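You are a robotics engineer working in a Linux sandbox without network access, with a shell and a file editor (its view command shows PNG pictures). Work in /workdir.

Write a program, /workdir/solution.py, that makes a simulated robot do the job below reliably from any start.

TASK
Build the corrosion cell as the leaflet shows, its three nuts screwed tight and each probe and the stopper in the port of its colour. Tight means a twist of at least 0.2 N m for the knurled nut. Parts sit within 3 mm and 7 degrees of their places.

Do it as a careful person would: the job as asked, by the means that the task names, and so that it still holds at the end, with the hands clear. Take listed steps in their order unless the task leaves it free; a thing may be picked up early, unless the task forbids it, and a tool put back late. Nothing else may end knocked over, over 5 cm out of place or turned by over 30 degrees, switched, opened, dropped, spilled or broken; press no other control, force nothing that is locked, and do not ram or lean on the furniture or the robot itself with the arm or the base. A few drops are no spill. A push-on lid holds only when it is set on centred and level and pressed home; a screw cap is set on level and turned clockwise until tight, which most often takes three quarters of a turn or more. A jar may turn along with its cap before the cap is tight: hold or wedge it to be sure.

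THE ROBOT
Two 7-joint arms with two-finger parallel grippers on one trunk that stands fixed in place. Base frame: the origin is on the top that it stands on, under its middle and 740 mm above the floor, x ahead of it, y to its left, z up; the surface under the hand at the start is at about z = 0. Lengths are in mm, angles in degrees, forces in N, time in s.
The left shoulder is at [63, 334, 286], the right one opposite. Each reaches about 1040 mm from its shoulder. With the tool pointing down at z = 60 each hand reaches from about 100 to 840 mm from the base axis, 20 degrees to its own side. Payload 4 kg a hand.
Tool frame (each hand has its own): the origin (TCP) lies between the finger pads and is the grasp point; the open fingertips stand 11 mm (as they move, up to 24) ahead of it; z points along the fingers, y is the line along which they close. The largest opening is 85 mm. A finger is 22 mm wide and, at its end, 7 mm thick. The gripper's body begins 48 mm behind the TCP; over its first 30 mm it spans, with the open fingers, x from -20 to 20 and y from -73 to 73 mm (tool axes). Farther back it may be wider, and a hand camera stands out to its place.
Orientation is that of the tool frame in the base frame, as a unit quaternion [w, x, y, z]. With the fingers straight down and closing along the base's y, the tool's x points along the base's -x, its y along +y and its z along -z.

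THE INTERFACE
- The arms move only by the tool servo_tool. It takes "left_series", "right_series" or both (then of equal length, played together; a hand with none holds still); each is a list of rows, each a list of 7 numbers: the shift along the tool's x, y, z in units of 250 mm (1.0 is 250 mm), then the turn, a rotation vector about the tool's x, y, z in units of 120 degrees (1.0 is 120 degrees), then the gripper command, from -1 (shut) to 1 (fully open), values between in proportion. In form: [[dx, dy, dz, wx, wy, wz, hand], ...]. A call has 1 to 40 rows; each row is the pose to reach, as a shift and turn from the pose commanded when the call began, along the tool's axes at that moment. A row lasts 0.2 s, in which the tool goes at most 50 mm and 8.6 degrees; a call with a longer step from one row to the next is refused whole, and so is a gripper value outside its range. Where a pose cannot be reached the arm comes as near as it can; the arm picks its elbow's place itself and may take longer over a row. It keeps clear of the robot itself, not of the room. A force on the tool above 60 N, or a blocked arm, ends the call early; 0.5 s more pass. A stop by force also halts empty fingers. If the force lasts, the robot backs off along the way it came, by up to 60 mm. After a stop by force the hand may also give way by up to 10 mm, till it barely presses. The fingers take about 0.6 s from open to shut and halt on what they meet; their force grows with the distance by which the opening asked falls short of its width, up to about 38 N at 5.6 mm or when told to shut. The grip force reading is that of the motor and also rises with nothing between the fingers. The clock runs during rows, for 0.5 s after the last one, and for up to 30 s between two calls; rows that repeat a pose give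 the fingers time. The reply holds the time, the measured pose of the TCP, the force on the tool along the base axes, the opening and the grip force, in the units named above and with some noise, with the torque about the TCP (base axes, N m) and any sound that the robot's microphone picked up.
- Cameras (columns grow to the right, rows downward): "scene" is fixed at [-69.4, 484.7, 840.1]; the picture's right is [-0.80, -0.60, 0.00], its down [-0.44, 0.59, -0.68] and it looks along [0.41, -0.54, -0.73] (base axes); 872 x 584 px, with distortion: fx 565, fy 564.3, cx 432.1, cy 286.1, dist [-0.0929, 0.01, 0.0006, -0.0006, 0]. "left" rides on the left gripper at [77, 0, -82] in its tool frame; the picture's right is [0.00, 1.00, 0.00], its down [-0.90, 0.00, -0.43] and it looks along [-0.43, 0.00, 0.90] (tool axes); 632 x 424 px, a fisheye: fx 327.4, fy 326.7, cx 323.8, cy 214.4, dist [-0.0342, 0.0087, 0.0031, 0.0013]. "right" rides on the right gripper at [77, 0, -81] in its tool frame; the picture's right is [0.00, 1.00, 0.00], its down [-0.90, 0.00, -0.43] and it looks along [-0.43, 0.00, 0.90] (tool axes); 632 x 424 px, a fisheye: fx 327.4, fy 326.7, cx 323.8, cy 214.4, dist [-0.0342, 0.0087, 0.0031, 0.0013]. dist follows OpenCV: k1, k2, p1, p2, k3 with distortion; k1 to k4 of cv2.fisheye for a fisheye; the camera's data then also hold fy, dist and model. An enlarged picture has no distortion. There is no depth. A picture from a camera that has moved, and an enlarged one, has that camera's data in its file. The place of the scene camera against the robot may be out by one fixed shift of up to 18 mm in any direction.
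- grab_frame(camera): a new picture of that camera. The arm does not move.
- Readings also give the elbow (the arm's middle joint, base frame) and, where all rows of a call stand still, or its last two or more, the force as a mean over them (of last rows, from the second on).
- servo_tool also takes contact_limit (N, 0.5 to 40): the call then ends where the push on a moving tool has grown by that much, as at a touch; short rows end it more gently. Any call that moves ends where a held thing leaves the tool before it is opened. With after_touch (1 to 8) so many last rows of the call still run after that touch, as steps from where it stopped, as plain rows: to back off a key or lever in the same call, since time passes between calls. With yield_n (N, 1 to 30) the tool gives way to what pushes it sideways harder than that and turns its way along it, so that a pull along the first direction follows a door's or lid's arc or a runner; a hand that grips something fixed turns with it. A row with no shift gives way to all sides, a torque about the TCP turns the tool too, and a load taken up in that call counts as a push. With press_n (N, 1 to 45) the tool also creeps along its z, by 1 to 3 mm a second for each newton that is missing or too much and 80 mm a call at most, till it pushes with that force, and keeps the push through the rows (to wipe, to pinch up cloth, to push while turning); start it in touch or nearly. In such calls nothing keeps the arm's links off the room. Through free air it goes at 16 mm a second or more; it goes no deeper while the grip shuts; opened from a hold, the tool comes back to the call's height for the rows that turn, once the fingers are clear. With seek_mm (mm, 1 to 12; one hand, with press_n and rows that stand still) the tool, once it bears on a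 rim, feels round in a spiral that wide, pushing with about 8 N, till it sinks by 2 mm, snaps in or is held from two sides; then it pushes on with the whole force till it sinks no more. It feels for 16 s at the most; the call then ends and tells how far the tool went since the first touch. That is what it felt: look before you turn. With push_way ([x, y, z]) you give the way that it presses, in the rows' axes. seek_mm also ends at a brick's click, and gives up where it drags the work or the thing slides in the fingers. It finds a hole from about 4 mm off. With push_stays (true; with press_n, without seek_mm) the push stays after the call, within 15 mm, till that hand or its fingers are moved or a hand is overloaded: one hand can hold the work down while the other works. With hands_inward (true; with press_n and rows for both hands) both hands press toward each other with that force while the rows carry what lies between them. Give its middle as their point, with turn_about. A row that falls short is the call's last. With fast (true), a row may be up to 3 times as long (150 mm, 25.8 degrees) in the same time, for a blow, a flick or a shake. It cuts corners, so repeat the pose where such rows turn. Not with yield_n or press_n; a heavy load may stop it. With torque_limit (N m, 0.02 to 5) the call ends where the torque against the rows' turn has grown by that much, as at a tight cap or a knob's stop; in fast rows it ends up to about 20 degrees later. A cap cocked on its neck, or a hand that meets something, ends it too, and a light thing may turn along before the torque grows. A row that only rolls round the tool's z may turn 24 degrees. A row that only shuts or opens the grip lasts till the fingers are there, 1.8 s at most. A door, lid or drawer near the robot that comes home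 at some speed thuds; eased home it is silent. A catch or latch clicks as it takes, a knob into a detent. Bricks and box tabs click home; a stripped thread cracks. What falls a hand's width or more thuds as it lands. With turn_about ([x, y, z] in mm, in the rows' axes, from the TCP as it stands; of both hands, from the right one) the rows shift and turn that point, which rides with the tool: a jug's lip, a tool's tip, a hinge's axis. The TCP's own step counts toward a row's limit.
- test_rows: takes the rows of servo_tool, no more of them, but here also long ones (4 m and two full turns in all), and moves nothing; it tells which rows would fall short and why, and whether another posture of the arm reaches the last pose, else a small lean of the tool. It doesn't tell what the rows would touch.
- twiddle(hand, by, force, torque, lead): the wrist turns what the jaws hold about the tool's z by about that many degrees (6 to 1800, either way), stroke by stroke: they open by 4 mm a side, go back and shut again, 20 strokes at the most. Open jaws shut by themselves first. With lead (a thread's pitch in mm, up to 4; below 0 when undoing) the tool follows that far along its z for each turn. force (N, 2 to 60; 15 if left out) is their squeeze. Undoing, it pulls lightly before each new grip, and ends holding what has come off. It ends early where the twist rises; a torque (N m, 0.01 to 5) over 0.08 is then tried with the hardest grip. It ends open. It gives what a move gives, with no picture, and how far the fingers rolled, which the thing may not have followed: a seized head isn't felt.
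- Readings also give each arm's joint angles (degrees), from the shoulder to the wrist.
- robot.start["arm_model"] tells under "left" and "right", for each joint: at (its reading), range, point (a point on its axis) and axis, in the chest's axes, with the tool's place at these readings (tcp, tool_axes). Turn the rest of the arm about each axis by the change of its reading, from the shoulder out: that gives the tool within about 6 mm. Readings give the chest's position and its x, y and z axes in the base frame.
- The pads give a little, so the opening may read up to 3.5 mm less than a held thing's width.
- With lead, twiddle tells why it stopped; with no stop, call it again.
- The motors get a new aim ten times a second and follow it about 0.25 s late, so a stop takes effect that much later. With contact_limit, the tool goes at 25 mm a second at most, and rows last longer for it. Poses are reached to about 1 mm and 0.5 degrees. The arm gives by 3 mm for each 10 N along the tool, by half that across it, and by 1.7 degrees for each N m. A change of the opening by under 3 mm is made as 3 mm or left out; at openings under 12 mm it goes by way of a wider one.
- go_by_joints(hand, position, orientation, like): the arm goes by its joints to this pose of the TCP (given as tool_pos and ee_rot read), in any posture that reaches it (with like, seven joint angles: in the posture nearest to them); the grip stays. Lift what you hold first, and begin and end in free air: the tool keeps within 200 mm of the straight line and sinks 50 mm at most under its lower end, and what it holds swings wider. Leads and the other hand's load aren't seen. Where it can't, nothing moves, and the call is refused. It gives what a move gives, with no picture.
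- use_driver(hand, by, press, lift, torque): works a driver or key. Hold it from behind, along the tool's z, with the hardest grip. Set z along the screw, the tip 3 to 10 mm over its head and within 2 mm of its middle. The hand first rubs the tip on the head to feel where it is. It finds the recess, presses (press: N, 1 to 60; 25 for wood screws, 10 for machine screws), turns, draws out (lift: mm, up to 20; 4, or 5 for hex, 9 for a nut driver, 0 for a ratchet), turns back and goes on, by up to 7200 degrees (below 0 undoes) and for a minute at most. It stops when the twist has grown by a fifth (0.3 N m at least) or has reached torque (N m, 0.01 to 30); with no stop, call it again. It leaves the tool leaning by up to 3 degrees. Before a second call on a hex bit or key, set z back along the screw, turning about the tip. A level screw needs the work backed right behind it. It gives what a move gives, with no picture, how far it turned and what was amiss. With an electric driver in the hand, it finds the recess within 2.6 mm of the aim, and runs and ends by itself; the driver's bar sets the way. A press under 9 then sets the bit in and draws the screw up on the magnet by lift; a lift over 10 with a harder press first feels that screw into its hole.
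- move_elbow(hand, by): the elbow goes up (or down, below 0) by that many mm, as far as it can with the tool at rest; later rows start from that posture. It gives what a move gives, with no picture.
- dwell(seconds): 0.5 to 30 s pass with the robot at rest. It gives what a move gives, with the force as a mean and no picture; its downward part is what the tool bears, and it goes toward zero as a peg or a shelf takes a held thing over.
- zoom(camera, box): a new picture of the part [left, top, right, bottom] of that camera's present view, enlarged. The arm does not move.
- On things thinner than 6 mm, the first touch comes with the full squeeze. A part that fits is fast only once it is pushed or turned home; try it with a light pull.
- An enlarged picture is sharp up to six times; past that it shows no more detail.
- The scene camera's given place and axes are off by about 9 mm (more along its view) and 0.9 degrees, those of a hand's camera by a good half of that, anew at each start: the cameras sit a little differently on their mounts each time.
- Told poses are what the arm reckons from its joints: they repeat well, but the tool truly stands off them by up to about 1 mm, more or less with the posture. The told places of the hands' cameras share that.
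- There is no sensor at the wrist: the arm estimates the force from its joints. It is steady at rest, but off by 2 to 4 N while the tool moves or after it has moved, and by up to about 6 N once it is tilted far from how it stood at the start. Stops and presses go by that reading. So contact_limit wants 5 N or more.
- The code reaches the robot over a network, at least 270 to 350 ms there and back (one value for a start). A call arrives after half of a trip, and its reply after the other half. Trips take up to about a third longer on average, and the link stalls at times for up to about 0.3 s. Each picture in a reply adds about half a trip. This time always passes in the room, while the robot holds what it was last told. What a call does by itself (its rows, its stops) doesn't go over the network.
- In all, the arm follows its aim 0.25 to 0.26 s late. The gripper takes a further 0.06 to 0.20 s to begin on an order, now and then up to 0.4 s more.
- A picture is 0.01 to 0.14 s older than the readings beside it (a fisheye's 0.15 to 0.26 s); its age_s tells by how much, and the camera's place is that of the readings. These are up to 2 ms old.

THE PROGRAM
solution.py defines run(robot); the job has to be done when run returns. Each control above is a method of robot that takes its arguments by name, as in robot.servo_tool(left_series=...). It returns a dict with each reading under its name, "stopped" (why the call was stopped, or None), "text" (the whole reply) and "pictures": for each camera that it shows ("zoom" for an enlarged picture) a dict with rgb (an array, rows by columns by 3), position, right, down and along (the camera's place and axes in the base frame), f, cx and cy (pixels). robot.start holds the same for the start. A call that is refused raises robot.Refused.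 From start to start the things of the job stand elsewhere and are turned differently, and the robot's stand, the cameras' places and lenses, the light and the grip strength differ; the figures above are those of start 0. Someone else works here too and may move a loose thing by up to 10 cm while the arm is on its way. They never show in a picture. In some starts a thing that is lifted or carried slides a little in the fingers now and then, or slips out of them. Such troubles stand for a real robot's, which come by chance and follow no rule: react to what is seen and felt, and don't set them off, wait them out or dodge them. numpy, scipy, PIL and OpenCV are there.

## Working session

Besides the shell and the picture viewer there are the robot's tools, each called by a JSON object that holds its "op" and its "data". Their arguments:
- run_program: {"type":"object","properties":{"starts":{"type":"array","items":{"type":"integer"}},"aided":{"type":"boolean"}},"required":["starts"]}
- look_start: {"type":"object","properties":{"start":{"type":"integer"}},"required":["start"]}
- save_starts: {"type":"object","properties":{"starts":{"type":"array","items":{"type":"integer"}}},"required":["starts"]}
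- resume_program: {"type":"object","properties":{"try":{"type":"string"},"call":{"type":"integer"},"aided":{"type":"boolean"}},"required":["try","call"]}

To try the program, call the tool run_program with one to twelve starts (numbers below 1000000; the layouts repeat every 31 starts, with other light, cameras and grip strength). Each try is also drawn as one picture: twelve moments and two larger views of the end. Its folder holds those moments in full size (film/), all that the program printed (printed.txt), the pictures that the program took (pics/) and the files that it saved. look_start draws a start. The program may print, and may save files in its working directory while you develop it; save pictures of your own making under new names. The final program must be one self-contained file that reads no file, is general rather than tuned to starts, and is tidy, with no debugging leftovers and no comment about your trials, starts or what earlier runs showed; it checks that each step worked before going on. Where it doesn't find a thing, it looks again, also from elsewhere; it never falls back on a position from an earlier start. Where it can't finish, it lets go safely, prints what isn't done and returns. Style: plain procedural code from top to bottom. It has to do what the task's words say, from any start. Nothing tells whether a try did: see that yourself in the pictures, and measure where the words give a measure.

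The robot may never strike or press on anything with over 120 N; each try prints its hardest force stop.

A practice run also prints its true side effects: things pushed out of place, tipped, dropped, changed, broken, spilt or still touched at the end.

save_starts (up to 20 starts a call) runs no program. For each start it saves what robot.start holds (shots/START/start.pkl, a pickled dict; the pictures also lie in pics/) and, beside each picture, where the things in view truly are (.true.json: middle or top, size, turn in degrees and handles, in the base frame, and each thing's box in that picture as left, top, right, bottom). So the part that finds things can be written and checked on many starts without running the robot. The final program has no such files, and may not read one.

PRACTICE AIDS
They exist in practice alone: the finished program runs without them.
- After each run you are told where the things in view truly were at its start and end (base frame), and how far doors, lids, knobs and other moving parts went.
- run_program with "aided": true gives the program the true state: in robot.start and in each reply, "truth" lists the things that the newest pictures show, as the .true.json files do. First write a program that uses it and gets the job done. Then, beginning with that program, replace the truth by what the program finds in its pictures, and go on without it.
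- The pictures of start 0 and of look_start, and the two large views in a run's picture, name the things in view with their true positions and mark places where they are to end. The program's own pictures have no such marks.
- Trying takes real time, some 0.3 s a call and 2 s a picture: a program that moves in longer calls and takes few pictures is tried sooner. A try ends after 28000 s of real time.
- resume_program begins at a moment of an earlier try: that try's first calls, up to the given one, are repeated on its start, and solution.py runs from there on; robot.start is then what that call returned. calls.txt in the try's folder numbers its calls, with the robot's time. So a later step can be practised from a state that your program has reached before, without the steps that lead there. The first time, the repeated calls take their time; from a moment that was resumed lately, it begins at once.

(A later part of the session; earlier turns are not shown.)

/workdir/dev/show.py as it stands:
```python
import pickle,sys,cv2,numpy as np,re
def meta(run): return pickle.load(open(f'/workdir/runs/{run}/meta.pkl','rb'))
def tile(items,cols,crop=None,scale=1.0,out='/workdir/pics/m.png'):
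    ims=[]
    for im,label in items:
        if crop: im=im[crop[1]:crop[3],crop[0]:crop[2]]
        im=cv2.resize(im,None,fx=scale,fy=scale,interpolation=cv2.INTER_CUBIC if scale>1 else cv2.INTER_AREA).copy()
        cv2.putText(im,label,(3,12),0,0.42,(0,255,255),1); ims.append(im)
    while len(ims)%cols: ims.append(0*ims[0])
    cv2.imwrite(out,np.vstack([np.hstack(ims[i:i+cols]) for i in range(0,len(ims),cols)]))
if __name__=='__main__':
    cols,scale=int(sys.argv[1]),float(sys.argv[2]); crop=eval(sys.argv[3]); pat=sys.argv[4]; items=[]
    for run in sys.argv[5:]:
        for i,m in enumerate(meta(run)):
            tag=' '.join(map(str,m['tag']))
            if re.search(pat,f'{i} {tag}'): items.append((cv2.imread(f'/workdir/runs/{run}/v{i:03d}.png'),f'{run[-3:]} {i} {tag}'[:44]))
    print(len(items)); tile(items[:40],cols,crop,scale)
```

```bash
cd /workdir && ls runs/011_start14 | head -20; grep -n -B6 -A12 "left the tool" runs/011_start14/log.txt | cut -c1-330 | head -60; echo; sed -n 1,60p runs/012_start7/log.txt | cut -c1-260; cat dev/exp6.py
```

```text
calls.txt
film
film.png
log.txt
meta.pkl
mounts.pkl
pics
printed.txt
solution.py
v000.png
v001.png
v002.png
v003.png
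v004.png
v005.png
v006.png
v007.png
v008.png
v009.png
v010.png

   1 servo r [311.6, 110.6, 131.1] F [-0.3, -1.2, 0.0] Tz -0.16 w 39.5 0.1 j [30, 50, -56, 87, 44, 67, 36]  
   2 servo r [310.7, 110.5, 131.0] F [-2.1, -2.7, 0.8] Tz -0.14 w 26.9 24.3 j [30, 50, -56, 87, 43, 67, 36]  
   3 servo r [311.3, 109.6, 130.5] F [1.7, -5.1, 0.1] Tz -0.12 w 26.9 24.1 j [94, 48, 61, 91, -45, 68, -44]  
   4 servo r [311.3, 109.6, 130.5] F [0.7, 0.0, -2.2] Tz -0.09 w 36.8 0.0 j [94, 48, 60, 91, -45, 68, -45]  
   5 servo r [312.5, 110.1, 131.8] F [0.5, -0.4, 0.0] Tz -0.05 w 36.8 0.0 j [30, 50, -56, 88, 43, 66, 36]  
   7 servo r [310.7, 110.4, 131.3] F [-1.0, -2.4, 0.9] Tz -0.02 w 26.9 23.7 j [30, 50, -55, 88, 43, 66, 36]  
   10 servo r [310.7, 110.4, 131.3] F [-0.4, 0.6, -0.4] Tz -0.11 w 26.9 23.9 j [31, 48, -52, 88, 40, 65, 26]  
   13 servo r [310.8, 110.4, 131.2] F [0.8, 0.0, 0.8] Tz -0.05 w 26.9 24.0 j [33, 47, -49, 88, 38, 63, 15]  
   16 servo r [310.9, 110.4, 131.2] F [-0.8, -0.1, -0.3] Tz -0.19 w 26.9 23.6 j [33, 46, -47, 88, 36, 62, 5]  
   19 servo r [310.9, 110.3, 131.1] F [-0.2, 0.9, -0.4] Tz -0.17 w 26.9 23.4 j [35, 45, -44, 88, 34, 61, -5]  
   22 servo r [311.0, 110.3, 131.1] F [0.4, -0.1, 0.7] Tz -0.09 w 26.9 23.3 j [36, 44, -41, 88, 31, 60, -15]  
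   25 servo r [311.2, 110.5, 131.0] F [-0.4, -0.8, -0.6] Tz -0.06 w 26.9 23.4 j [38, 43, -38, 88, 29, 59, -25]  
   28 servo r [311.2, 110.3, 130.9] F [-0.1, 0.8, 0.3] Tz 0.13 w 26.9 23.9 j [40, 42, -35, 88, 26, 58, -35]  
   31 servo r [311.3, 110.2, 130.9] F [0.5, -0.8, -0.7] Tz 0.11 w 26.9 23.4 j [41, 41, -32, 88, 24, 58, -46]  
   34 servo r [311.2, 110.1, 130.9] F [1.7, 1.0, 0.1] Tz 0.23 w 26.9 24.0 j [43, 40, -29, 89, 22, 57, -56]  
   37 servo r [310.6, 110.0, 130.7] F [-0.7, -0.7, 1.2] Tz 0.09 w 26.9 24.3 j [44, 40, -26, 88, 19, 56, -66]  
   40 servo r [311.1, 110.2, 130.8] F [0.5, -0.2, 0.0] Tz -0.12 w 36.8 0.0 j [44, 40, -26, 88, 19, 57, -66]  
## 1240 1367 P third nut open -0.05 shut -0.01 12/12:-0.11,-0.16 24/24:-0.05,-0.08 36/36:-0.19,-0.22 48/48:-0.17,-0.22 60/60:-0.09,-0.14 72/62:-0.06,-0.15 83/66:0.13,0.05 95/68:0.11,0.08 107/69:0.23,0.11 119/70:0.09,0.00 open -0.11 y70
   43 servo r [310.5, 110.1, 191.3] F [-0.7, -1.3, 0.1] Tz -0.05 w 36.8 0.1 j [44, 35, -27, 83, 16, 65, -64]  
   44 servo r [310.7, 110.7, 330.7] F [-0.7, 0.3, -1.0] Tz -0.21 w 36.8 0.0 j [44, 30, -29, 65, 14, 88, -60]  
   45 go_by r [409.2, 166.1, 330.2] F [-0.2, -0.9, 0.1] Tz -0.17 w 36.8 0.0 j [55, 45, 0, 34, 0, 100, -5]  
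   46 servo r [409.2, 165.6, 191.7] F [-0.5, -0.8, -0.6] Tz -0.03 w 36.8 0.1 j [54, 46, -1, 58, 1, 76, -5]  
   47 servo r [409.1, 165.7, 191.5] F [-0.6, -0.8, -0.5] Tz -0.03 w 39.9 0.1 j [54, 46, -1, 58, 1, 76, -5]  
## 1252 1373 stand first nut
   truth 0 [([409.0, 166.0, 112.0], -106.0, 0, [104.0, 120.0])]
   50 servo r [408.9, 165.8, 130.3] F [0.3, -0.9, 0.0] Tz 0.09 w 39.5 0.2 j [54, 49, -1, 64, 1, 67, -6] {'contact_limit': 12} 
   51 servo r [409.4, 165.8, 130.4] F [-0.7, -0.7, -0.9] Tz 0.04 w 39.5 0.1 j [33, 60, -55, 63, 46, 78, 39]  
   52 servo r [409.0, 165.9, 130.5] F [-0.9, -0.7, -0.3] Tz 0.05 w 26.2 24.2 j [33, 60, -54, 63, 46, 78, 39]  
   53 servo r [408.4, 166.2, 130.0] F [0.4, -1.1, 0.0] Tz 0.06 w 26.2 23.9 j [74, 54, 45, 65, -36, 74, -53]  
   54 servo r [409.7, 166.4, 131.2] F [-0.3, 0.1, 0.4] Tz -0.01 w 37.4 0.0 j [74, 54, 45, 65, -36, 74, -53]  
   55 servo r [409.8, 165.8, 130.7] F [1.1, -1.2, -1.0] Tz -0.12 w 37.4 0.1 j [33, 60, -54, 63, 46, 77, 39]  
   57 servo r [409.4, 165.6, 131.1] F [0.0, -2.1, -0.6] Tz -0.07 w 26.9 23.5 j [33, 60, -54, 63, 46, 77, 39]  
   truth 1 [([409.0, 166.0, 112.0], 116.0, 0, [104.0, 120.0])]
   60 servo r [409.3, 165.6, 131.0] F [-0.4, -2.8, -1.7] Tz -0.05 w 26.2 23.8 j [34, 59, -52, 63, 44, 77, 30]  
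   truth 1 [([409.0, 166.0, 112.0], 108.0, 0, [104.0, 120.0])]
   63 servo r [408.8, 165.9, 131.0] F [0.7, 0.4, -1.8] Tz 0.13 w 26.2 23.8 j [35, 58, -50, 63, 42, 76, 21]  
   truth 1 [([409.0, 166.0, 112.0], 99.0, 0, [104.0, 120.0])]
   66 servo r [408.7, 165.7, 131.0] F [0.6, -0.7, -0.8] Tz 0.14 w 26.2 23.6 j [35, 57, -48, 63, 40, 76, 12]  
   truth 1 [([409.0, 166.0, 112.0], 89.0, 0, [104.0, 120.0])]
   69 servo r [408.6, 165.6, 130.9] F [0.0, -1.0, 1.0] Tz 0.1 w 26.2 24.1 j [36, 57, -46, 63, 39, 75, 3]  
   truth 1 [([409.0, 166.0, 112.0], 81.0, 0, [104.0, 120.0])]
   72 servo r [408.6, 165.8, 130.9] F [0.5, -1.2, -0.5] Tz 0.08 w 26.9 23.3 j [36, 56, -45, 63, 38, 74, -7]  
   truth 1 [([409.0, 166.0, 112.0], 73.0, 0, [104.0, 120.0])]
   75 servo r [408.6, 166.0, 130.9] F [-2.4, -0.6, -1.5] Tz 0.05 w 26.9 23.5 j [37, 56, -42, 63, 36, 73, -16]  
   truth 1 [([409.0, 166.0, 112.0], 66.0, 0, [104.0, 120.0])]
   78 servo r [408.6, 166.0, 130.8] F [-1.8, -0.2, -0.8] Tz -0.02 w 26.9 23.1 j [38, 55, -40, 63, 34, 72, -24]  
   truth 1 [([409.0, 166.0, 112.0], 66.0, 0, [104.0, 120.0])]
   81 servo r [408.7, 166.2, 130.8] F [0.2, -1.4, -0.4] Tz -0.05 w 26.9 24.1 j [39, 54, -38, 63, 32, 72, -33]  
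   truth 1 [([409.0, 166.0, 112.0], 66.0, 0, [104.0, 120.0])]
   84 servo r [408.7, 166.4, 130.7] F [0.6, -0.7, -1.0] Tz 0.08 w 26.9 23.5 j [39, 54, -37, 63, 31, 72, -43]  
   truth 1 [([409.0, 166.0, 112.0], 66.0, 0, [104.0, 120.0])]
   87 servo r [408.6, 166.3, 130.7] F [-1.9, 1.5, -0.2] Tz 0.16 w 26.2 24.1 j [40, 54, -35, 63, 29, 71, -52]  
   truth 1 [([409.0, 166.0, 112.0], 65.0, 0, [104.0, 120.0])]
   90 servo r [408.7, 166.3, 130.7] F [0.2, 1.7, 0.6] Tz -0.04 w 37.4 0.2 j [40, 54, -34, 63, 29, 71, -52]  
   truth 1 [([409.0, 166.0, 112.0], 65.0, 0, [104.0, 120.0])]
## 1308 1519 P first nut open -0.12 shut -0.11 10/8:-0.05,-0.13 20/17:0.13,0.10 30/27:0.14,0.18 39/35:0.10,-0.05 49/43:0.08,0.01 58/50:0.05,-0.08 68/50:-0.02,-0.18 78/50:-0.05,0.00 88/50:0.08,-0.10 98/51:0.16,-0.03 open -0.05 y51
   93 servo r [409.1, 166.1, 191.3] F [0.0, -1.5, -1.7] Tz -0.05 w 37.4 0.0 j [41, 50, -35, 57, 27, 79, -50]  
   94 servo r [408.5, 165.6, 330.4] F [0.2, -1.5, -1.0] Tz -0.01 w 37.4 0.1 j [46, 48, -33, 34, 25, 102, -44]  
   95 go_by r [291.9, 221.5, 330.1] F [0.0, -0.2, 1.1] Tz 0.0 w 37.4 0.0 j [67, 43, -1, 38, 1, 99, 3]  
   96 servo r [292.0, 220.4, 191.6] F [1.0, -1.7, -0.8] Tz -0.02 w 37.4 0.0 j [66, 45, -2, 61, 1, 75, 2]  

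def nut_truth(hand,name):
    ask('grab_frame',camera=hand); at=state.things[name].at
    return min([t for t in TRUTH[0] if 'nut' in t['name']],key=lambda t:apart(t['centre'],at))['yaw']
def probe(hand,name,steps,size,step):
    t0=ask('dwell',seconds=0.5)[hand+'_torque'][2]
    set_opening(hand,0); y0=nut_truth(hand,name); out=['open %.2f shut %.2f'%(t0,ask('dwell',seconds=0.5)[hand+'_torque'][2])]; tot=0
    for k in range(steps):
        tot+=roll(hand,size,step=step,sink=0); a=state.now[hand+'_torque'][2]; b=ask('dwell',seconds=0.5)[hand+'_torque'][2]
        out.append('%.0f/%.0f:%.2f,%.2f'%(tot,(y0-nut_truth(hand,name)+90)%360-90,a,b))
    set_opening(hand,37); out.append('open %.2f y%.0f'%(ask('dwell',seconds=0.5)[hand+'_torque'][2],(y0-nut_truth(hand,name)+90)%360-90))
    note('P',name,' '.join(out)); return tot
def _run(robot):
    begin(robot)
    M=pickle.load(open('/workdir/runs/011_start7/meta.pkl','rb'))[110]
    state.things={n:new_thing(*v) for n,v in M['things'].items()}
    hand='left' if tool_pose('left')[0][2]<200 else 'right'
    state.parked[HANDS[1-HANDS.index(hand)]]=True; state.grip[hand]=39/42.5-1
    name='third nut'; roll(hand,-70); set_opening(hand,0); roll(hand,150); set_opening(hand,37); roll(hand,-150)
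    probe(hand,name,10,12,4)
    for name in ('first nut','second nut'):
        move(hand,state.aim[hand][0]+60*UP); hand,_=stand_at_nut(name)
        roll(hand,-70); set_opening(hand,0); roll(hand,140); set_opening(hand,37); roll(hand,-140)
        probe(hand,name,10,10,4)
    for rnd in range(2):
        for name in ('third nut','first nut','second nut'):
            move(hand,state.aim[hand][0]+60*UP); hand,_=stand_at_nut(name); roll(hand,-20)
            probe(hand,name,7,5,2)
    for name in ('third nut','first nut','second nut'):
        move(hand,state.aim[hand][0]+60*UP); hand,_=stand_at_nut(name); roll(hand,20)
        probe(hand,name,10,-3,1.5)
```

View /workdir/start0/pics/000_scene.png

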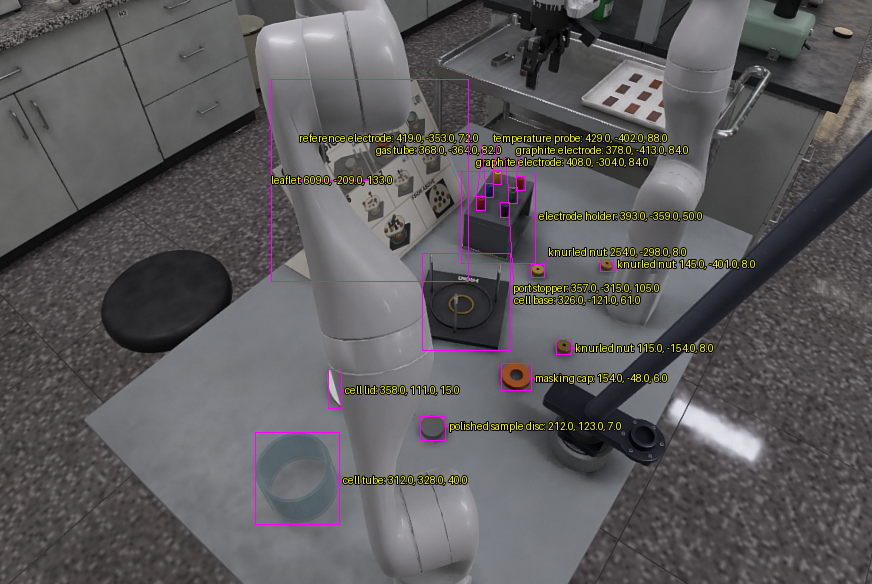

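```bash
cd /workdir && grep -n -A22 "^def roll" old/p1_motion.py; grep -h -B3 -A3 "left the tool\|thud" runs/011_start*/log.txt | cut -c1-420 | head -70
```

```text
79:def roll(hand, degrees, sink=0.0, step=22.5, **options):
80-    """Turns the tool about its own axis, clockwise as seen from the wrist; gives the angle turned."""
81-    p, R = state.aim[hand]
82-    before = heading_of(tool_pose(hand)[1])
83-    n = max(1, math.ceil(abs(degrees) / step))
84-    rows = [[0, 0, sink * k / n / 250, 0, 0, degrees * k / n / 120, state.grip[hand]] for k in range(1, n + 1)]
85-    reply = ask("servo_tool", **{hand + "_series": rows}, **options)
86-    track(hand, p + sink * R[:, 2], R @ turn(UP, degrees), sure=not reply["stopped"])
87-    return degrees / 2 + wrap(before - heading_of(tool_pose(hand)[1]) - degrees / 2)
88-
89-
90-def set_opening(hand, width):
91-    state.grip[hand] = float(np.clip(width / 42.5 - 1, -1, 1))
92-    return play(hand, [state.aim[hand]] * 2)
93-
94-
95-def opening(hand):
96-    return float(state.now[hand + "_width"])
97-
98-
99-def around(hand, outward, radius, z, twist=0.0, lean=0.0):
100-    """A pose in polar terms about the hand's shoulder; outward is the angle away from the other arm."""
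101-    azimuth = outward * SIDE[hand]
   119 servo r [370.2, -240.3, 28.9] F [1.4, -2.2, 0.2] Tz 0.04 w 39.6 44.6 j [16, 33, -1, 130, 1, 17, 3]  
## 252 232 gripped disc
   truth 34 [([370.0, -240.0, 7.0], 58.0, 0, [0.0, 14.0])]
   122 servo r [370.3, -240.2, 87.6] F [-0.8, -0.9, 0.8] Tz -0.26 w 0.0 21.4 j [15, 24, -1, 127, 1, 30, 3]  ['stopped in row 5 (right hand): the held thing left the tool; the commanded pose is now the measured one']
## 255 236 lifted disc
   truth 35 [([368.0, -239.0, 7.0], 62.0, 0, [0.0, 14.0])]
## 257 239 find_again disc
--
   139 servo r [368.3, -238.9, 29.0] F [1.1, -3.1, 0.6] Tz -0.16 w 39.2 44.9 j [16, 33, 0, 130, 0, 17, 3]  
## 282 265 gripped disc
   truth 39 [([368.0, -239.0, 7.0], 62.0, 0, [0.0, 14.0])]
   142 servo r [368.9, -239.1, 98.3] F [-1.3, -1.5, 2.1] Tz -0.02 w 0.0 35.6 j [15, 22, -1, 126, 0, 31, 4]  ['stopped in row 6 (right hand): the held thing left the tool; the commanded pose is now the measured one']
## 285 272 lifted disc
   truth 40 [([368.0, -240.0, 7.0], 72.0, 0, [0.0, 14.0])]
## 287 274 find_again disc
--
## 182 170 lifted disc
   truth 23 [([277.0, 565.0, 117.0], -126.0, 0, [110.0, 124.0])]
   80 servo l [276.5, 564.8, 330.1] F [-0.5, -0.8, -1.0] Tz 0.05 w 38.8 31.0 j [-37, 1, 11, 101, 0, 78, 8]  
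   81 go_by l [412.1, -58.8, 331.1] F [-0.4, 0.2, 1.1] Tz 0.04 w 0.0 22.2 j [47, 30, -2, 62, 2, 88, 1]  ['heard: thud', 'stopped (left hand): the held thing left the tool; the commanded pose is now the measured one']
   82 servo l [409.6, -59.5, 178.6] F [-0.7, 1.0, 0.3] Tz -0.01 w 0.0 23.2 j [46, 35, -3, 81, 2, 63, 0]  
## 193 183 deliver disc 10.00
   truth 24 [([408.0, -64.0, 7.0], 146.0, 0, [0.0, 14.0])]
--
## 820 1356 skip the left arm finds no way with the first nut
   418 go_by l [374.9, -38.2, 329.9] F [0.6, -1.6, 0.5] Tz 0.0 w 26.8 36.8 j [48, 24, -2, 72, 1, 84, 0]  
   419 servo l [375.0, -37.7, 191.5] F [0.7, -1.4, 1.0] Tz -0.09 w 26.8 36.7 j [48, 30, -2, 89, 1, 61, 0]  
   420 servo l [375.0, -37.7, 191.5] F [0.7, -1.2, 1.5] Tz -0.1 w 38.4 0.1 j [48, 30, -2, 89, 1, 61, 0]  ['heard: thud']
## 827 1364 stand third nut
   truth 81 [([375.0, -38.0, 112.0], 155.0, 0, [104.0, 120.0])]
   423 servo l [374.9, -38.1, 130.8] F [0.3, -1.0, 0.9] Tz 0.03 w 38.4 0.0 j [48, 34, -2, 94, 2, 52, -1] {'contact_limit': 12} 
--
   257 servo r [201.9, 106.7, 38.1] F [-0.5, -1.5, -0.2] Tz 0.11 w 28.2 32.8 j [71, 41, -1, 103, 2, 36, -54]  
## 479 597 gripped lid
   truth 65 [([193.0, 109.0, 15.0], 79.0, 0, [0.0, 30.0])]
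   260 servo r [202.6, 106.6, 111.1] F [-0.6, -2.1, -0.4] Tz -0.15 w 0.0 26.1 j [70, 33, -2, 100, 2, 46, -53]  ['stopped in row 6 (right hand): the held thing left the tool; the commanded pose is now the measured one']
## 482 608 lifted lid
   truth 66 [([194.0, 109.0, 15.0], 80.0, 0, [0.0, 30.0])]
## 484 611 find_again lid
--
   truth 35 [([56.0, 493.0, 96.0], 38.0, 0, [90.0, 102.0])]
   126 servo l [56.3, 649.7, 330.2] F [0.3, 0.0, -0.8] Tz -0.09 w 51.7 33.3 j [-89, 27, 3, 77, 0, 111, 2]  
   REFUSED go_by_joints left {'position': [486.19125945493283, 117.34109566671543, 330.0]} it found no way there; nothing moved
   127 go_by l [359.7, 520.2, 362.5] F [0.8, 2.9, -0.1] Tz 0.07 w 0.0 23.6 j [-32, 17, 1, 78, 0, 100, 0]  ['heard: thud', 'stopped (left hand): the held thing left the tool; the commanded pose is now the measured one']
   128 go_by l [327.6, 554.7, 419.7] F [0.4, 0.1, -1.1] Tz -0.03 w 0.0 23.5 j [-37, 5, 4, 81, 0, 94, 1]  
## 268 251 end
--
## 392 428 lifted tube
   truth 52 [([59.0, 136.0, 150.0], 75.0, 0, [109.0, 190.0])]
   202 servo r [108.5, 119.7, 330.2] F [0.0, 0.2, -0.9] Tz -0.16 w 5.6 23.1 j [82, 20, -2, 78, 1, 82, -14]  
   203 go_by r [230.9, 140.4, 333.1] F [1.9, -0.2, -1.6] Tz 0.0 w 0.0 17.9 j [69, 27, -1, 67, 1, 87, -20]  ['heard: thud', 'stopped (right hand): the held thing left the tool; the commanded pose is now the measured one']
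   204 go_by r [434.1, -264.4, 400.1] F [-0.8, -0.3, -1.4] Tz -0.06 w 0.0 18.4 j [13, 9, 4, 80, -1, 91, 1]  
   205 go_by r [367.2, 127.0, 329.0] F [1.0, 0.1, 0.2] Tz -0.04 w 0.0 18.2 j [56, 34, 0, 55, 0, 91, -26]  
   206 servo r [367.8, 125.9, 230.5] F [-0.4, -1.1, 1.1] Tz -0.05 w 0.0 18.5 j [55, 36, -1, 70, 0, 74, -26]  
--
## 516 627 lifted lid
   truth 67 [([523.0, 450.0, 125.0], 53.0, 0, [110.0, 140.0])]
   270 servo l [527.9, 444.3, 330.1] F [0.2, 0.1, -4.1] Tz 0.05 w 27.6 23.3 j [-15, 24, -1, 72, 1, 84, 73]  
   271 go_by l [525.6, 428.6, 334.1] F [-2.0, -0.9, 0.7] Tz 0.03 w 0.0 19.4 j [-13, 22, -1, 73, 0, 84, 68]  ['heard: thud', 'stopped (left hand): the held thing left the tool; the commanded pose is now the measured one']
   272 go_by l [434.5, 263.8, 399.8] F [-0.5, 0.2, 0.1] Tz -0.06 w 0.0 19.5 j [10, 9, 0, 80, 0, 91, 0]  
   273 go_by l [340.8, 171.9, 330.3] F [0.0, 0.4, -0.4] Tz 0.01 w 0.0 19.5 j [24, 2, -6, 100, 0, 78, -72]  
   274 servo l [340.6, 172.0, 208.3] F [0.0, -0.2, -0.2] Tz -0.01 w 0.0 19.3 j [28, 9, -1, 116, 0, 54, -71]  
```

```bash
cd /workdir && sed -n 60,150p runs/011_start7/log.txt | cut -c1-300; grep -h "set \|sought" runs/011_start*/log.txt | awk '{print $5,$6,$7,$8,$9,$10}' | sort | awk '{printf "%s; ", $0}' | cut -c1-6000
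```

```text
   truth 23 [([126.0, 410.0, 7.0], -115.0, 0, [0.0, 14.0])]
   79 servo l [131.5, 416.4, 27.8] F [0.0, 0.1, 0.7] Tz 0.09 w 60.5 0.1 j [-50, 42, 1, 137, 0, 36, 1] {'contact_limit': 12} 
   80 servo l [131.7, 416.5, 27.9] F [0.4, -0.1, 0.8] Tz 0.08 w 38.5 23.9 j [-50, 42, 1, 137, 0, 36, 1]  
## 180 169 gripped disc
   truth 24 [([127.0, 410.0, 7.0], -115.0, 0, [0.0, 14.0])]
   83 servo l [172.0, 465.3, 117.7] F [-0.6, -1.2, -1.3] Tz -0.18 w 38.5 23.5 j [-50, 30, 1, 123, 0, 62, 1]  
## 185 175 lifted disc
   truth 25 [([167.0, 459.0, 97.0], -115.0, 0, [90.0, 104.0])]
   86 servo l [267.6, 578.8, 330.5] F [-0.9, -1.0, -2.5] Tz -0.16 w 38.5 23.7 j [-50, 28, 1, 76, 0, 111, 1]  
   87 go_by l [468.3, 96.6, 330.0] F [0.1, -0.5, -1.4] Tz -0.07 w 38.5 24.0 j [7, 20, -1, 88, -36, 77, -77]  
   88 servo l [446.5, -26.5, 150.2] F [0.0, -0.9, -1.9] Tz -0.01 w 38.5 24.0 j [19, 35, -7, 102, -46, 44, -70]  
## 196 189 deliver disc 10.00
   truth 26 [([445.0, -35.0, 130.0], -85.0, 0, [123.0, 137.0])]
   91 servo l [433.1, -106.3, 35.9] F [-1.3, 0.2, -0.8] Tz 0.22 w 38.5 23.7 j [24, 50, -13, 99, -54, 27, -64] {'contact_limit': 12} 
## 205 199 deliver disc -3
   truth 27 [([431.0, -115.0, 15.0], -85.0, 0, [8.0, 22.0])]
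   94 servo l [432.4, -107.5, 34.3] F [-0.7, 0.5, -0.5] Tz 0.16 w 38.5 23.9 j [24, 51, -13, 99, -54, 27, -64]  
   95 servo l [431.9, -112.4, 27.7] F [-0.4, -0.5, 4.2] Tz 0.1 w 38.5 23.6 j [25, 52, -14, 99, -54, 26, -63] {'contact_limit': 8} 
## 210 205 set disc -0.19 None
   truth 28 [([430.0, -121.0, 7.0], -85.0, 0, [0.0, 14.0])]
   98 servo l [431.8, -112.4, 27.6] F [-0.7, -1.1, 1.4] Tz 0.11 w 52.1 0.0 j [25, 52, -14, 99, -54, 26, -63]  
   99 servo l [433.7, -98.6, 45.9] F [-0.7, -0.7, 1.3] Tz -0.07 w 52.1 0.0 j [24, 49, -13, 100, -54, 28, -64]  
   100 servo l [443.6, -49.6, 117.5] F [-0.3, -0.8, -0.5] Tz -0.04 w 52.1 0.1 j [21, 39, -8, 102, -48, 39, -68]  
## 218 212 after disc
   truth 29 [([430.0, -121.0, 7.0], -85.0, 0, [0.0, 14.0])]
## 219 214 plan disc {hand=left lean=0 side=1 take=-10.00 leave=-60.00 goal={at=[341.0, 172.0, 14.0] yaw=155.00 seat=True} cost=9.96}
   103 servo l [469.6, 97.7, 329.9] F [-1.3, -0.8, 0.7] Tz 0.07 w 52.1 0.1 j [7, 20, 0, 88, -36, 77, -77]  
   104 go_by l [430.0, -121.2, 329.7] F [-0.6, -0.5, 0.1] Tz 0.01 w 52.1 0.2 j [50, 40, -2, 44, 1, 96, -41]  
   105 servo l [429.6, -121.0, 158.7] F [-0.5, 0.3, -0.1] Tz 0.1 w 52.1 0.1 j [50, 44, 0, 68, 0, 68, -41]  
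   107 servo l [429.7, -121.1, 159.1] F [-0.5, 0.3, -0.1] Tz 0.1 w 59.8 0.1 j [50, 44, 0, 68, 0, 68, -41]  
## 229 219 take disc 45
   truth 30 [([430.0, -121.0, 7.0], -85.0, 0, [0.0, 14.0])]
   110 servo l [430.4, -121.1, 74.2] F [-0.8, -0.6, 1.3] Tz 0.17 w 59.8 0.0 j [50, 50, 0, 73, 0, 57, -41] {'contact_limit': 12} 
## 236 224 take disc 0
   truth 31 [([430.0, -121.0, 7.0], -85.0, 0, [0.0, 14.0])]
   113 servo l [430.7, -121.3, 28.9] F [-0.6, -1.1, 0.8] Tz 0.27 w 59.8 0.1 j [50, 54, 0, 75, 0, 52, -41] {'contact_limit': 12} 
   114 servo l [430.6, -121.6, 29.8] F [-0.6, -0.8, 3.4] Tz 0.06 w 38.5 24.3 j [50, 54, 0, 75, 0, 51, -41]  
## 242 229 gripped disc
   truth 32 [([430.0, -123.0, 7.0], -85.0, 0, [0.0, 14.0])]
   117 servo l [430.2, -120.6, 139.1] F [-0.4, 1.4, -1.9] Tz -0.06 w 38.5 23.9 j [50, 45, 0, 70, 0, 65, -41]  
## 246 234 lifted disc
   truth 33 [([429.0, -122.0, 116.0], -85.0, 0, [109.0, 123.0])]
   120 servo l [429.5, -120.6, 330.4] F [-1.2, -1.2, -1.7] Tz 0.03 w 38.5 23.6 j [50, 40, 0, 45, 0, 95, -40]  
   121 go_by l [340.8, 171.6, 329.9] F [-0.3, -1.2, -1.2] Tz 0.15 w 38.5 23.9 j [28, 2, -2, 100, 0, 78, 30]  
   122 servo l [340.9, 171.1, 179.8] F [0.3, -0.7, -1.3] Tz -0.03 w 38.5 24.1 j [27, 12, -2, 120, 1, 48, 30]  
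## 257 245 deliver disc 14.00
   truth 34 [([341.0, 171.0, 157.0], -135.0, 0, [150.0, 164.0])]
   125 servo l [341.5, 171.2, 57.6] F [0.2, 0.2, -1.2] Tz 0.22 w 38.5 24.0 j [28, 28, -2, 128, 2, 23, 29] {'contact_limit': 12} 
## 265 256 deliver disc -3
   truth 35 [([341.0, 171.0, 35.0], -135.0, 0, [28.0, 42.0])]
   128 servo l [341.5, 171.3, 55.7] F [0.6, -0.2, -0.7] Tz 0.23 w 38.5 24.2 j [28, 29, -2, 129, 2, 23, 29]  
   129 servo l [341.1, 171.9, 43.7] F [-0.6, -0.2, 1.1] Tz 0.22 w 38.5 24.3 j [28, 31, -2, 129, 3, 20, 28] {'contact_limit': 8} ["stopped in row 6 (left hand): the force on the tool changed by as much as was asked; the commanded pose now lies on the row's line, as far along as the tool got"]
## 270 263 set disc -0.10 stopped in row 6 (left hand): the force on the tool changed by as much as was asked; the commanded pose now lies on the row's line, as far along as the tool got
   truth 36 [([341.0, 172.0, 21.0], -135.0, 0, [14.0, 28.0])]
   132 servo l [341.0, 172.0, 43.7] F [-0.5, -0.5, 0.7] Tz 0.24 w 52.1 0.1 j [28, 31, -2, 129, 3, 20, 28]  
   133 servo l [340.9, 171.8, 68.8] F [0.1, 1.4, -0.2] Tz 0.01 w 52.1 0.1 j [27, 27, -2, 128, 2, 25, 29]  
   134 servo l [341.5, 172.5, 153.9] F [-1.6, -0.4, 0.3] Tz -0.02 w 52.1 0.0 j [26, 15, -4, 122, 1, 43, 30]  
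## 277 270 after disc
   truth 37 [([341.0, 172.0, 21.0], -135.0, 0, [14.0, 28.0])]
## 278 272 plan cap {hand=left lean=0 side=1 take=30.00 leave=-60.00 goal={at=[341.0, 172.0, 19.0] yaw=155.00 seat=True} cost=17.38}
   137 servo l [341.3, 171.7, 330.4] F [-0.7, 0.6, -0.1] Tz -0.17 w 52.1 0.0 j [25, 2, -4, 100, 0, 78, 31]  
   138 go_by l [290.7, 446.1, 329.9] F [0.4, -0.3, -0.2] Tz 0.09 w 52.1 0.1 j [-25, -7, 2, 109, 0, 78, -3]  
   139 servo l [291.0, 446.4, 153.6] F [-0.8, -0.4, 0.7] Tz 0.13 w 52.1 0.1 j [-25, 8, 3, 132, -1, 41, -2]  
   141 servo l [291.0, 446.4, 153.8] F [-0.8, -0.5, 0.8] Tz 0.11 w 72.1 0.1 j [-25, 8, 3, 132, -1, 41, -2]  
## 289 281 take cap 45
   truth 38 [([291.0, 446.0, 6.0], 26.0, 0, [0.0, 12.0])]
   144 servo l [290.9, 446.1, 68.7] F [-0.8, -1.3, 1.4] Tz 0.12 w 72.1 0.0 j [-27, 22, 0, 139, 0, 19, -3] {'contact_limit': 12} 
## 295 288 take cap 0
   truth 39 [([249.0, 520.0, 6.0], 27.0, 0, [0.0, 12.0])]
## 296 291 MOVED cap [291.0, 446.0, 0.0] [249.0, 520.0, 0.0]
## 296 291 find_again cap
   147 servo l [291.0, 446.2, 68.9] F [-1.7, -0.5, 1.3] Tz 0.05 w 85.0 0.0 j [-27, 22, 0, 140, 0, 18, -2]  
   148 servo l [290.5, 445.8, 329.7] F [0.8, 0.0, 1.1] Tz -0.09 w 85.0 0.1 j [-26, -7, 1, 109, 0, 78, -3]  
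   truth 40 [([249.0, 520.0, 6.0], 27.0, 0, [0.0, 12.0])]
## 302 297 SHIFT cap [291.0, 446.0, 0.0] [249.0, 520.0, 0.0]
## 302 298 plan cap {hand=left lean=0 side=1 take=50.00 leave=-60.00 goal={at=[341.0, 172.0, 19.0] yaw=155.00 seat=True} cost=15.52}
   151 go_by l [248.5, 520.6, 329.4] F [-0.5, -0.6, 0.5] Tz 0.05 w 85.0 0.0 j [-44, -6, 1, 108, 0, 78, -4]  
   152 servo l [249.0, 520.2, 154.4] F [0.1, -0.1, 0.0] Tz 0.09 w 85.0 0.0 j [-44, 8, 2, 131, -1, 41, -4]  
   154 servo l [248.8, 520.1, 154.3] F [0.2, 0.1, 0.2] Tz 0.09 w 72.1 0.2 j [-44, 8, 2, 131, -1, 41, -4]  
## 309 304 take cap 45
   truth 41 [([249.0, 520.0, 6.0], 27.0, 0, [0.0, 12.0])]
   157 servo l [248.6, 519.9, 68.8] F [-1.7, -0.7, 0.4] Tz 0.15 w 72.1 0.1 j [-46, 23, 0, 138, 0, 20, -4] {'contact_limit': 12} 
## 315 310 take cap 0
   truth 42 [([249.0, 520.0, 6.0], 27.0, 0, [0.0, 12.0])]
   160 servo l [248.4, 520.0, 23.8] F [-1.0, -0.2, 1.1] Tz 0.26 w 72.1 0.0 j [-46, 32, 0, 140, 0, 8, -4] {'contact_limit': 12} 
   161 servo l [248.7, 519.9, 23.9] F [-0.7, 0.8, 0.7] Tz 0.11 w 51.1 24.2 j [-45, 32, 0, 140, 0, 9, -5]  
## 322 318 gripped cap
   truth 43 [([249.0, 519.0, 6.0], 27.0, 0, [0.0, 12.0])]
   164 servo l [249.6, 520.2, 133.8] F [-1.3, -1.5, 0.0] Tz -0.06 w 51.1 23.9 j [-45, 12, 1, 132, 0, 36, -4]  
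## 326 326 lifted cap
   truth 44 [([250.0, 520.0, 116.0], 27.0, 0, [110.0, 122.0])]
cap -0.10 None   ; cap -0.10 None   ; cap -0.10 None   ; cap -0.10 stopped in row 5; cap -0.10 stopped in row 8; cap -0.20 stopped in row 8; cap -0.40 None   ; cap 0.00 None   ; cap 0.00 stopped in row 8; cap 0.00 stopped in row 8; cap 0.10 None   ; cap 0.10 stopped in row 5; cap 0.30 stopped in row 8; disc -0.00 None   ; disc -0.00 None   ; disc -0.10 stopped in row 5; disc -0.10 stopped in row 6; disc -0.10 stopped in row 7; disc -0.19 None   ; disc -0.20 None   ; disc -0.20 stopped in row 6; disc 0.00 None   ; disc 0.00 stopped in row 7; disc 0.10 stopped in row 7; disc 0.20 stopped in row 6; disc 0.30 None   ; disc 0.40 stopped in row 5; first graphite electrode -0.00 None ; first graphite electrode -0.10 None ; first graphite electrode -0.10 stopped in; first graphite electrode -0.10 stopped in; first graphite electrode -0.20 None ; first graphite electrode -0.20 None ; first graphite electrode -0.50 None ; first graphite electrode 0.10 stopped in; first graphite electrode 10.00 stopped in; first graphite electrode 10.00 stopped in; first graphite electrode 11.10 stopped in; first graphite electrode 9.90 stopped in; first graphite electrode 9.90 stopped in; first graphite electrode [-2.8, -0.5, 2.9]; first graphite electrode [0.7, -2.0, 10.6]; first graphite electrode [0.8, -2.0, 9.8]; first graphite electrode [1.0, -1.9, 9.7]; first graphite electrode [2.0, -2.9, 9.5]; first nut -0.00 None  ; first nut -0.10 None  ; first nut -0.10 None  ; first nut -0.10 stopped in row; first nut -0.20 None  ; first nut -0.20 None  ; first nut -0.30 None  ; first nut 0.12 None  ; first nut 0.20 None  ; gas tube -0.10 None  ; gas tube -0.30 stopped in row; gas tube -0.30 stopped in row; gas tube -0.30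 stopped in row; gas tube -0.70 None  ; gas tube 0.00 None  ; gas tube 0.10 None  ; gas tube 0.10 stopped in row; gas tube 1.00 stopped in row; lid -0.00 None   ; lid -0.10 None   ; lid -0.20 stopped in row 14; lid -2.80 None   ; lid 0.00 stopped in row 14; lid 0.00 stopped in row 14; lid 0.20 stopped in row 14; lid 2.30 stopped in row 13; lid 3.80 stopped in row 13; lid [0.2, 2.3, 0.0] : [330.0,; lid [0.6, 1.8, -0.5] : [300.0,; port stopper -0.10 None  ; port stopper -0.10 None  ; port stopper -0.20 stopped in row; port stopper -0.30 stopped in row; port stopper -0.50 stopped in row; port stopper 0.00 None  ; port stopper 0.00 stopped in row; port stopper 0.10 stopped in row; port stopper 0.20 stopped in row; reference electrode -0.00 stopped in row; reference electrode -0.00 stopped in row; reference electrode -0.10 None  ; reference electrode -0.10 stopped in row; reference electrode 0.10 None  ; reference electrode 0.10 stopped in row; reference electrode 0.20 None  ; reference electrode 0.80 stopped in row; reference electrode 1.40 None  ; second graphite electrode -0.00 None ; second graphite electrode -0.10 None ; second graphite electrode -0.10 stopped in; second graphite electrode -0.20 stopped in; second graphite electrode -0.20 stopped in; second graphite electrode -0.30 stopped in; second graphite electrode -0.40 None ; second graphite electrode 0.00 stopped in; second graphite electrode 10.10 stopped in; second graphite electrode 10.20 stopped in; second graphite electrode 10.70 stopped in; second graphite electrode 11.00 stopped in; second graphite electrode [-0.6, 1.9, 9.1]; second graphite electrode [-1.6, -1.2, 10.4]; second graphite electrode [-3.5, 0.3, 10.3]; second graphite electrode [3.6, -2.1, 9.9]; second nut -0.10 None  ; second nut -0.20 None  ;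 second nut -0.20 None  ; second nut -0.20 None  ; second nut -0.30 None  ; second nut -0.40 None  ; second nut 0.00 None  ; second nut 0.00 None  ; second nut 0.10 None  ; temperature probe -0.00 None  ; temperature probe -0.10 stopped in row; temperature probe -0.10 stopped in row; temperature probe -0.20 stopped in row; temperature probe -0.40 stopped in row; temperature probe 0.00 None  ; temperature probe 0.00 stopped in row; temperature probe 0.20 stopped in row; temperature probe 2.00 stopped in row; third nut -0.00 None  ; third nut -0.10 None  ; third nut -0.10 None  ; third nut -0.20 None  ; third nut -0.20 None  ; third nut -0.40 None  ; third nut 0.00 None  ; third nut 0.00 None  ; third nut 0.10 None  ; third nut 0.10 None  ; third nut 0.10 None  ; third nut 0.80 None  ; third nut 1.70 None  ; tube -0.05 None   ; tube -0.10 stopped in row 9; tube -0.40 None   ; tube -1.31 stopped in row 9; tube 0.00 None   ; tube 0.03 None   ; tube 0.10 None   ; tube 0.15 stopped in row 9; tube 0.20 stopped in row 9; 
```

```bash
cd /workdir && grep -l "graphite electrode 10\.\|graphite electrode 9\.9" runs/011_start*/log.txt; grep -h -B22 -A14 "set first graphite electrode 10" runs/011_start1/log.txt runs/011_start2/log.txt | cut -c1-260 | head -80
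```

```text
runs/011_start14/log.txt
```

```bash
cd /workdir && grep -h -B16 -A12 "set first graphite electrode 10" runs/011_start14/log.txt | cut -c1-260 | head -40; python3 dev/show.py 4 0.7 None "deliver (lid|first nut|gas tube|reference electrode|tube|cap)" 011_start7
```

```text
   618 servo r [310.4, -95.8, 144.1] F [0.6, 0.3, 2.2] Tz 0.02 w 17.2 22.5 j [42, 18, -1, 120, 1, 42, -24]  
## 1524 2615 gripped first graphite electrode
   truth 124 [([310.0, -96.0, 99.0], -158.0, 1, [53.0, 144.0])]
   621 servo r [310.3, -96.1, 253.4] F [2.2, -0.9, -1.1] Tz 0.04 w 16.8 23.2 j [42, 8, -2, 108, 1, 64, -24]  
## 1529 2628 lifted first graphite electrode
   truth 125 [([310.0, -96.0, 208.0], -157.0, 1, [162.0, 254.0])]
   624 servo r [310.2, -96.2, 330.4] F [-0.4, -0.5, -1.0] Tz -0.1 w 16.8 22.5 j [41, 5, -2, 97, 0, 78, -24]  
   625 go_by r [310.2, -96.3, 330.2] F [0.1, -0.6, -0.7] Tz -0.06 w 16.8 22.9 j [41, 5, -2, 97, 0, 78, -23]  
   626 servo r [309.7, -96.7, 245.8] F [1.4, 0.3, -0.3] Tz 0.18 w 16.8 22.8 j [40, 9, -3, 109, 0, 62, -23]  
## 1535 2634 deliver first graphite electrode 72.00
   truth 126 [([309.0, -96.0, 201.0], -157.0, 0, [155.0, 246.0])]
   629 servo r [310.3, -96.0, 205.7] F [1.0, -1.1, 0.1] Tz 0.33 w 16.8 22.9 j [40, 12, -3, 114, 0, 54, -23] {'contact_limit': 12} 
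## 1539 2639 deliver first graphite electrode -3
   truth 127 [([310.0, -96.0, 160.0], -157.0, 0, [115.0, 206.0])]
   632 servo r [310.1, -96.0, 204.6] F [1.1, -0.3, 0.7] Tz 0.3 w 16.8 22.9 j [41, 12, -3, 114, 1, 54, -24]  
   633 servo r [309.8, -96.0, 144.1] F [1.9, -0.7, 1.9] Tz 0.28 w 16.8 23.0 j [41, 18, -3, 119, 2, 42, -25] {'contact_limit': 8} ["stopped in row 23 (right hand): the force on the tool changed by as much as was asked; the commanded pose now lies on the row's l
## 1548 2654 set first graphite electrode 10.00 stopped in row 23 (right hand): the force on the tool changed by as much as was asked; the commanded pose now lies on the row's line, as far along as the tool got
   truth 128 [([310.0, -96.0, 99.0], -157.0, 0, [53.0, 144.0])]
   636 servo r [310.9, -98.1, 143.9] F [1.3, 1.0, 0.2] Tz -0.02 w 16.8 22.4 j [38, 18, -4, 120, 0, 41, -21] {'press_n': 12, 'seek_mm': 4, 'push_way': [0.0, 0.0, 0.9999999999999999]} ['the right tool went since the first touch: [0.7, -2.3, -0.1]', 'stopped in r
## 1556 2686 sought first graphite electrode [0.8, -2.0, 9.8] 30.0, -280.0]
the right tool went since the first touch: [0.7, -2.3, -0.1]
chest position: [-0.1, -0.2, 286.0]
chest axes: [[1.0, 0.0, 0.0], [0.0, 1.0, 0.0], [0.0, 0.0, 1.0]]
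stopped in row 4 (right hand): it sank and bears again, or is held from two sides; the commanded pose is now the measured one
   truth 129 [([310.0, -97.0, 98.0], -157.0, 2, [53.0, 144.0])]
   639 servo r [310.9, -98.1, 143.8] F [1.6, 0.9, 0.1] Tz -0.02 w 28.8 0.0 j [38, 18, -4, 120, 0, 41, -21]  
   640 servo r [310.8, -98.2, 169.5] F [1.8, -0.1, -2.5] Tz 0.04 w 28.8 0.1 j [38, 15, -4, 118, 0, 46, -21]  
   641 servo r [311.1, -98.4, 254.2] F [1.2, -0.1, -0.8] Tz -0.02 w 28.8 0.0 j [38, 8, -4, 109, -1, 63, -21]  
## 1563 2699 after first graphite electrode
--
   692 servo r [310.3, -95.8, 144.1] F [1.6, 0.3, 2.0] Tz 0.17 w 16.8 22.7 j [42, 18, -2, 120, 1, 42, -24]  
## 1643 2816 gripped first graphite electrode
   truth 142 [([310.0, -96.0, 99.0], -151.0, 1, [53.0, 144.0])]
   695 servo r [310.1, -96.2, 253.5] F [1.3, -0.3, -0.5] Tz 0.0 w 16.8 22.8 j [41, 8, -2, 108, 0, 64, -24]  
## 1648 2829 lifted first graphite electrode
   truth 143 [([310.0, -96.0, 208.0], -151.0, 1, [162.0, 254.0])]
   698 servo r [309.8, -96.3, 330.4] F [0.7, -1.4, -2.2] Tz -0.11 w 16.8 23.1 j [41, 5, -2, 97, 0, 78, -23]  
   699 go_by r [309.7, -96.4, 330.3] F [0.7, -1.4, -2.2] Tz -0.1 w 16.8 21.7 j [41, 5, -2, 97, 0, 78, -23]  
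   700 servo r [309.9, -96.0, 245.6] F [1.4, -1.4, -0.9] Tz 0.22 w 16.8 22.5 j [40, 9, -3, 109, 1, 62, -24]  
## 1654 2834 deliver first graphite electrode 72.00
14
```

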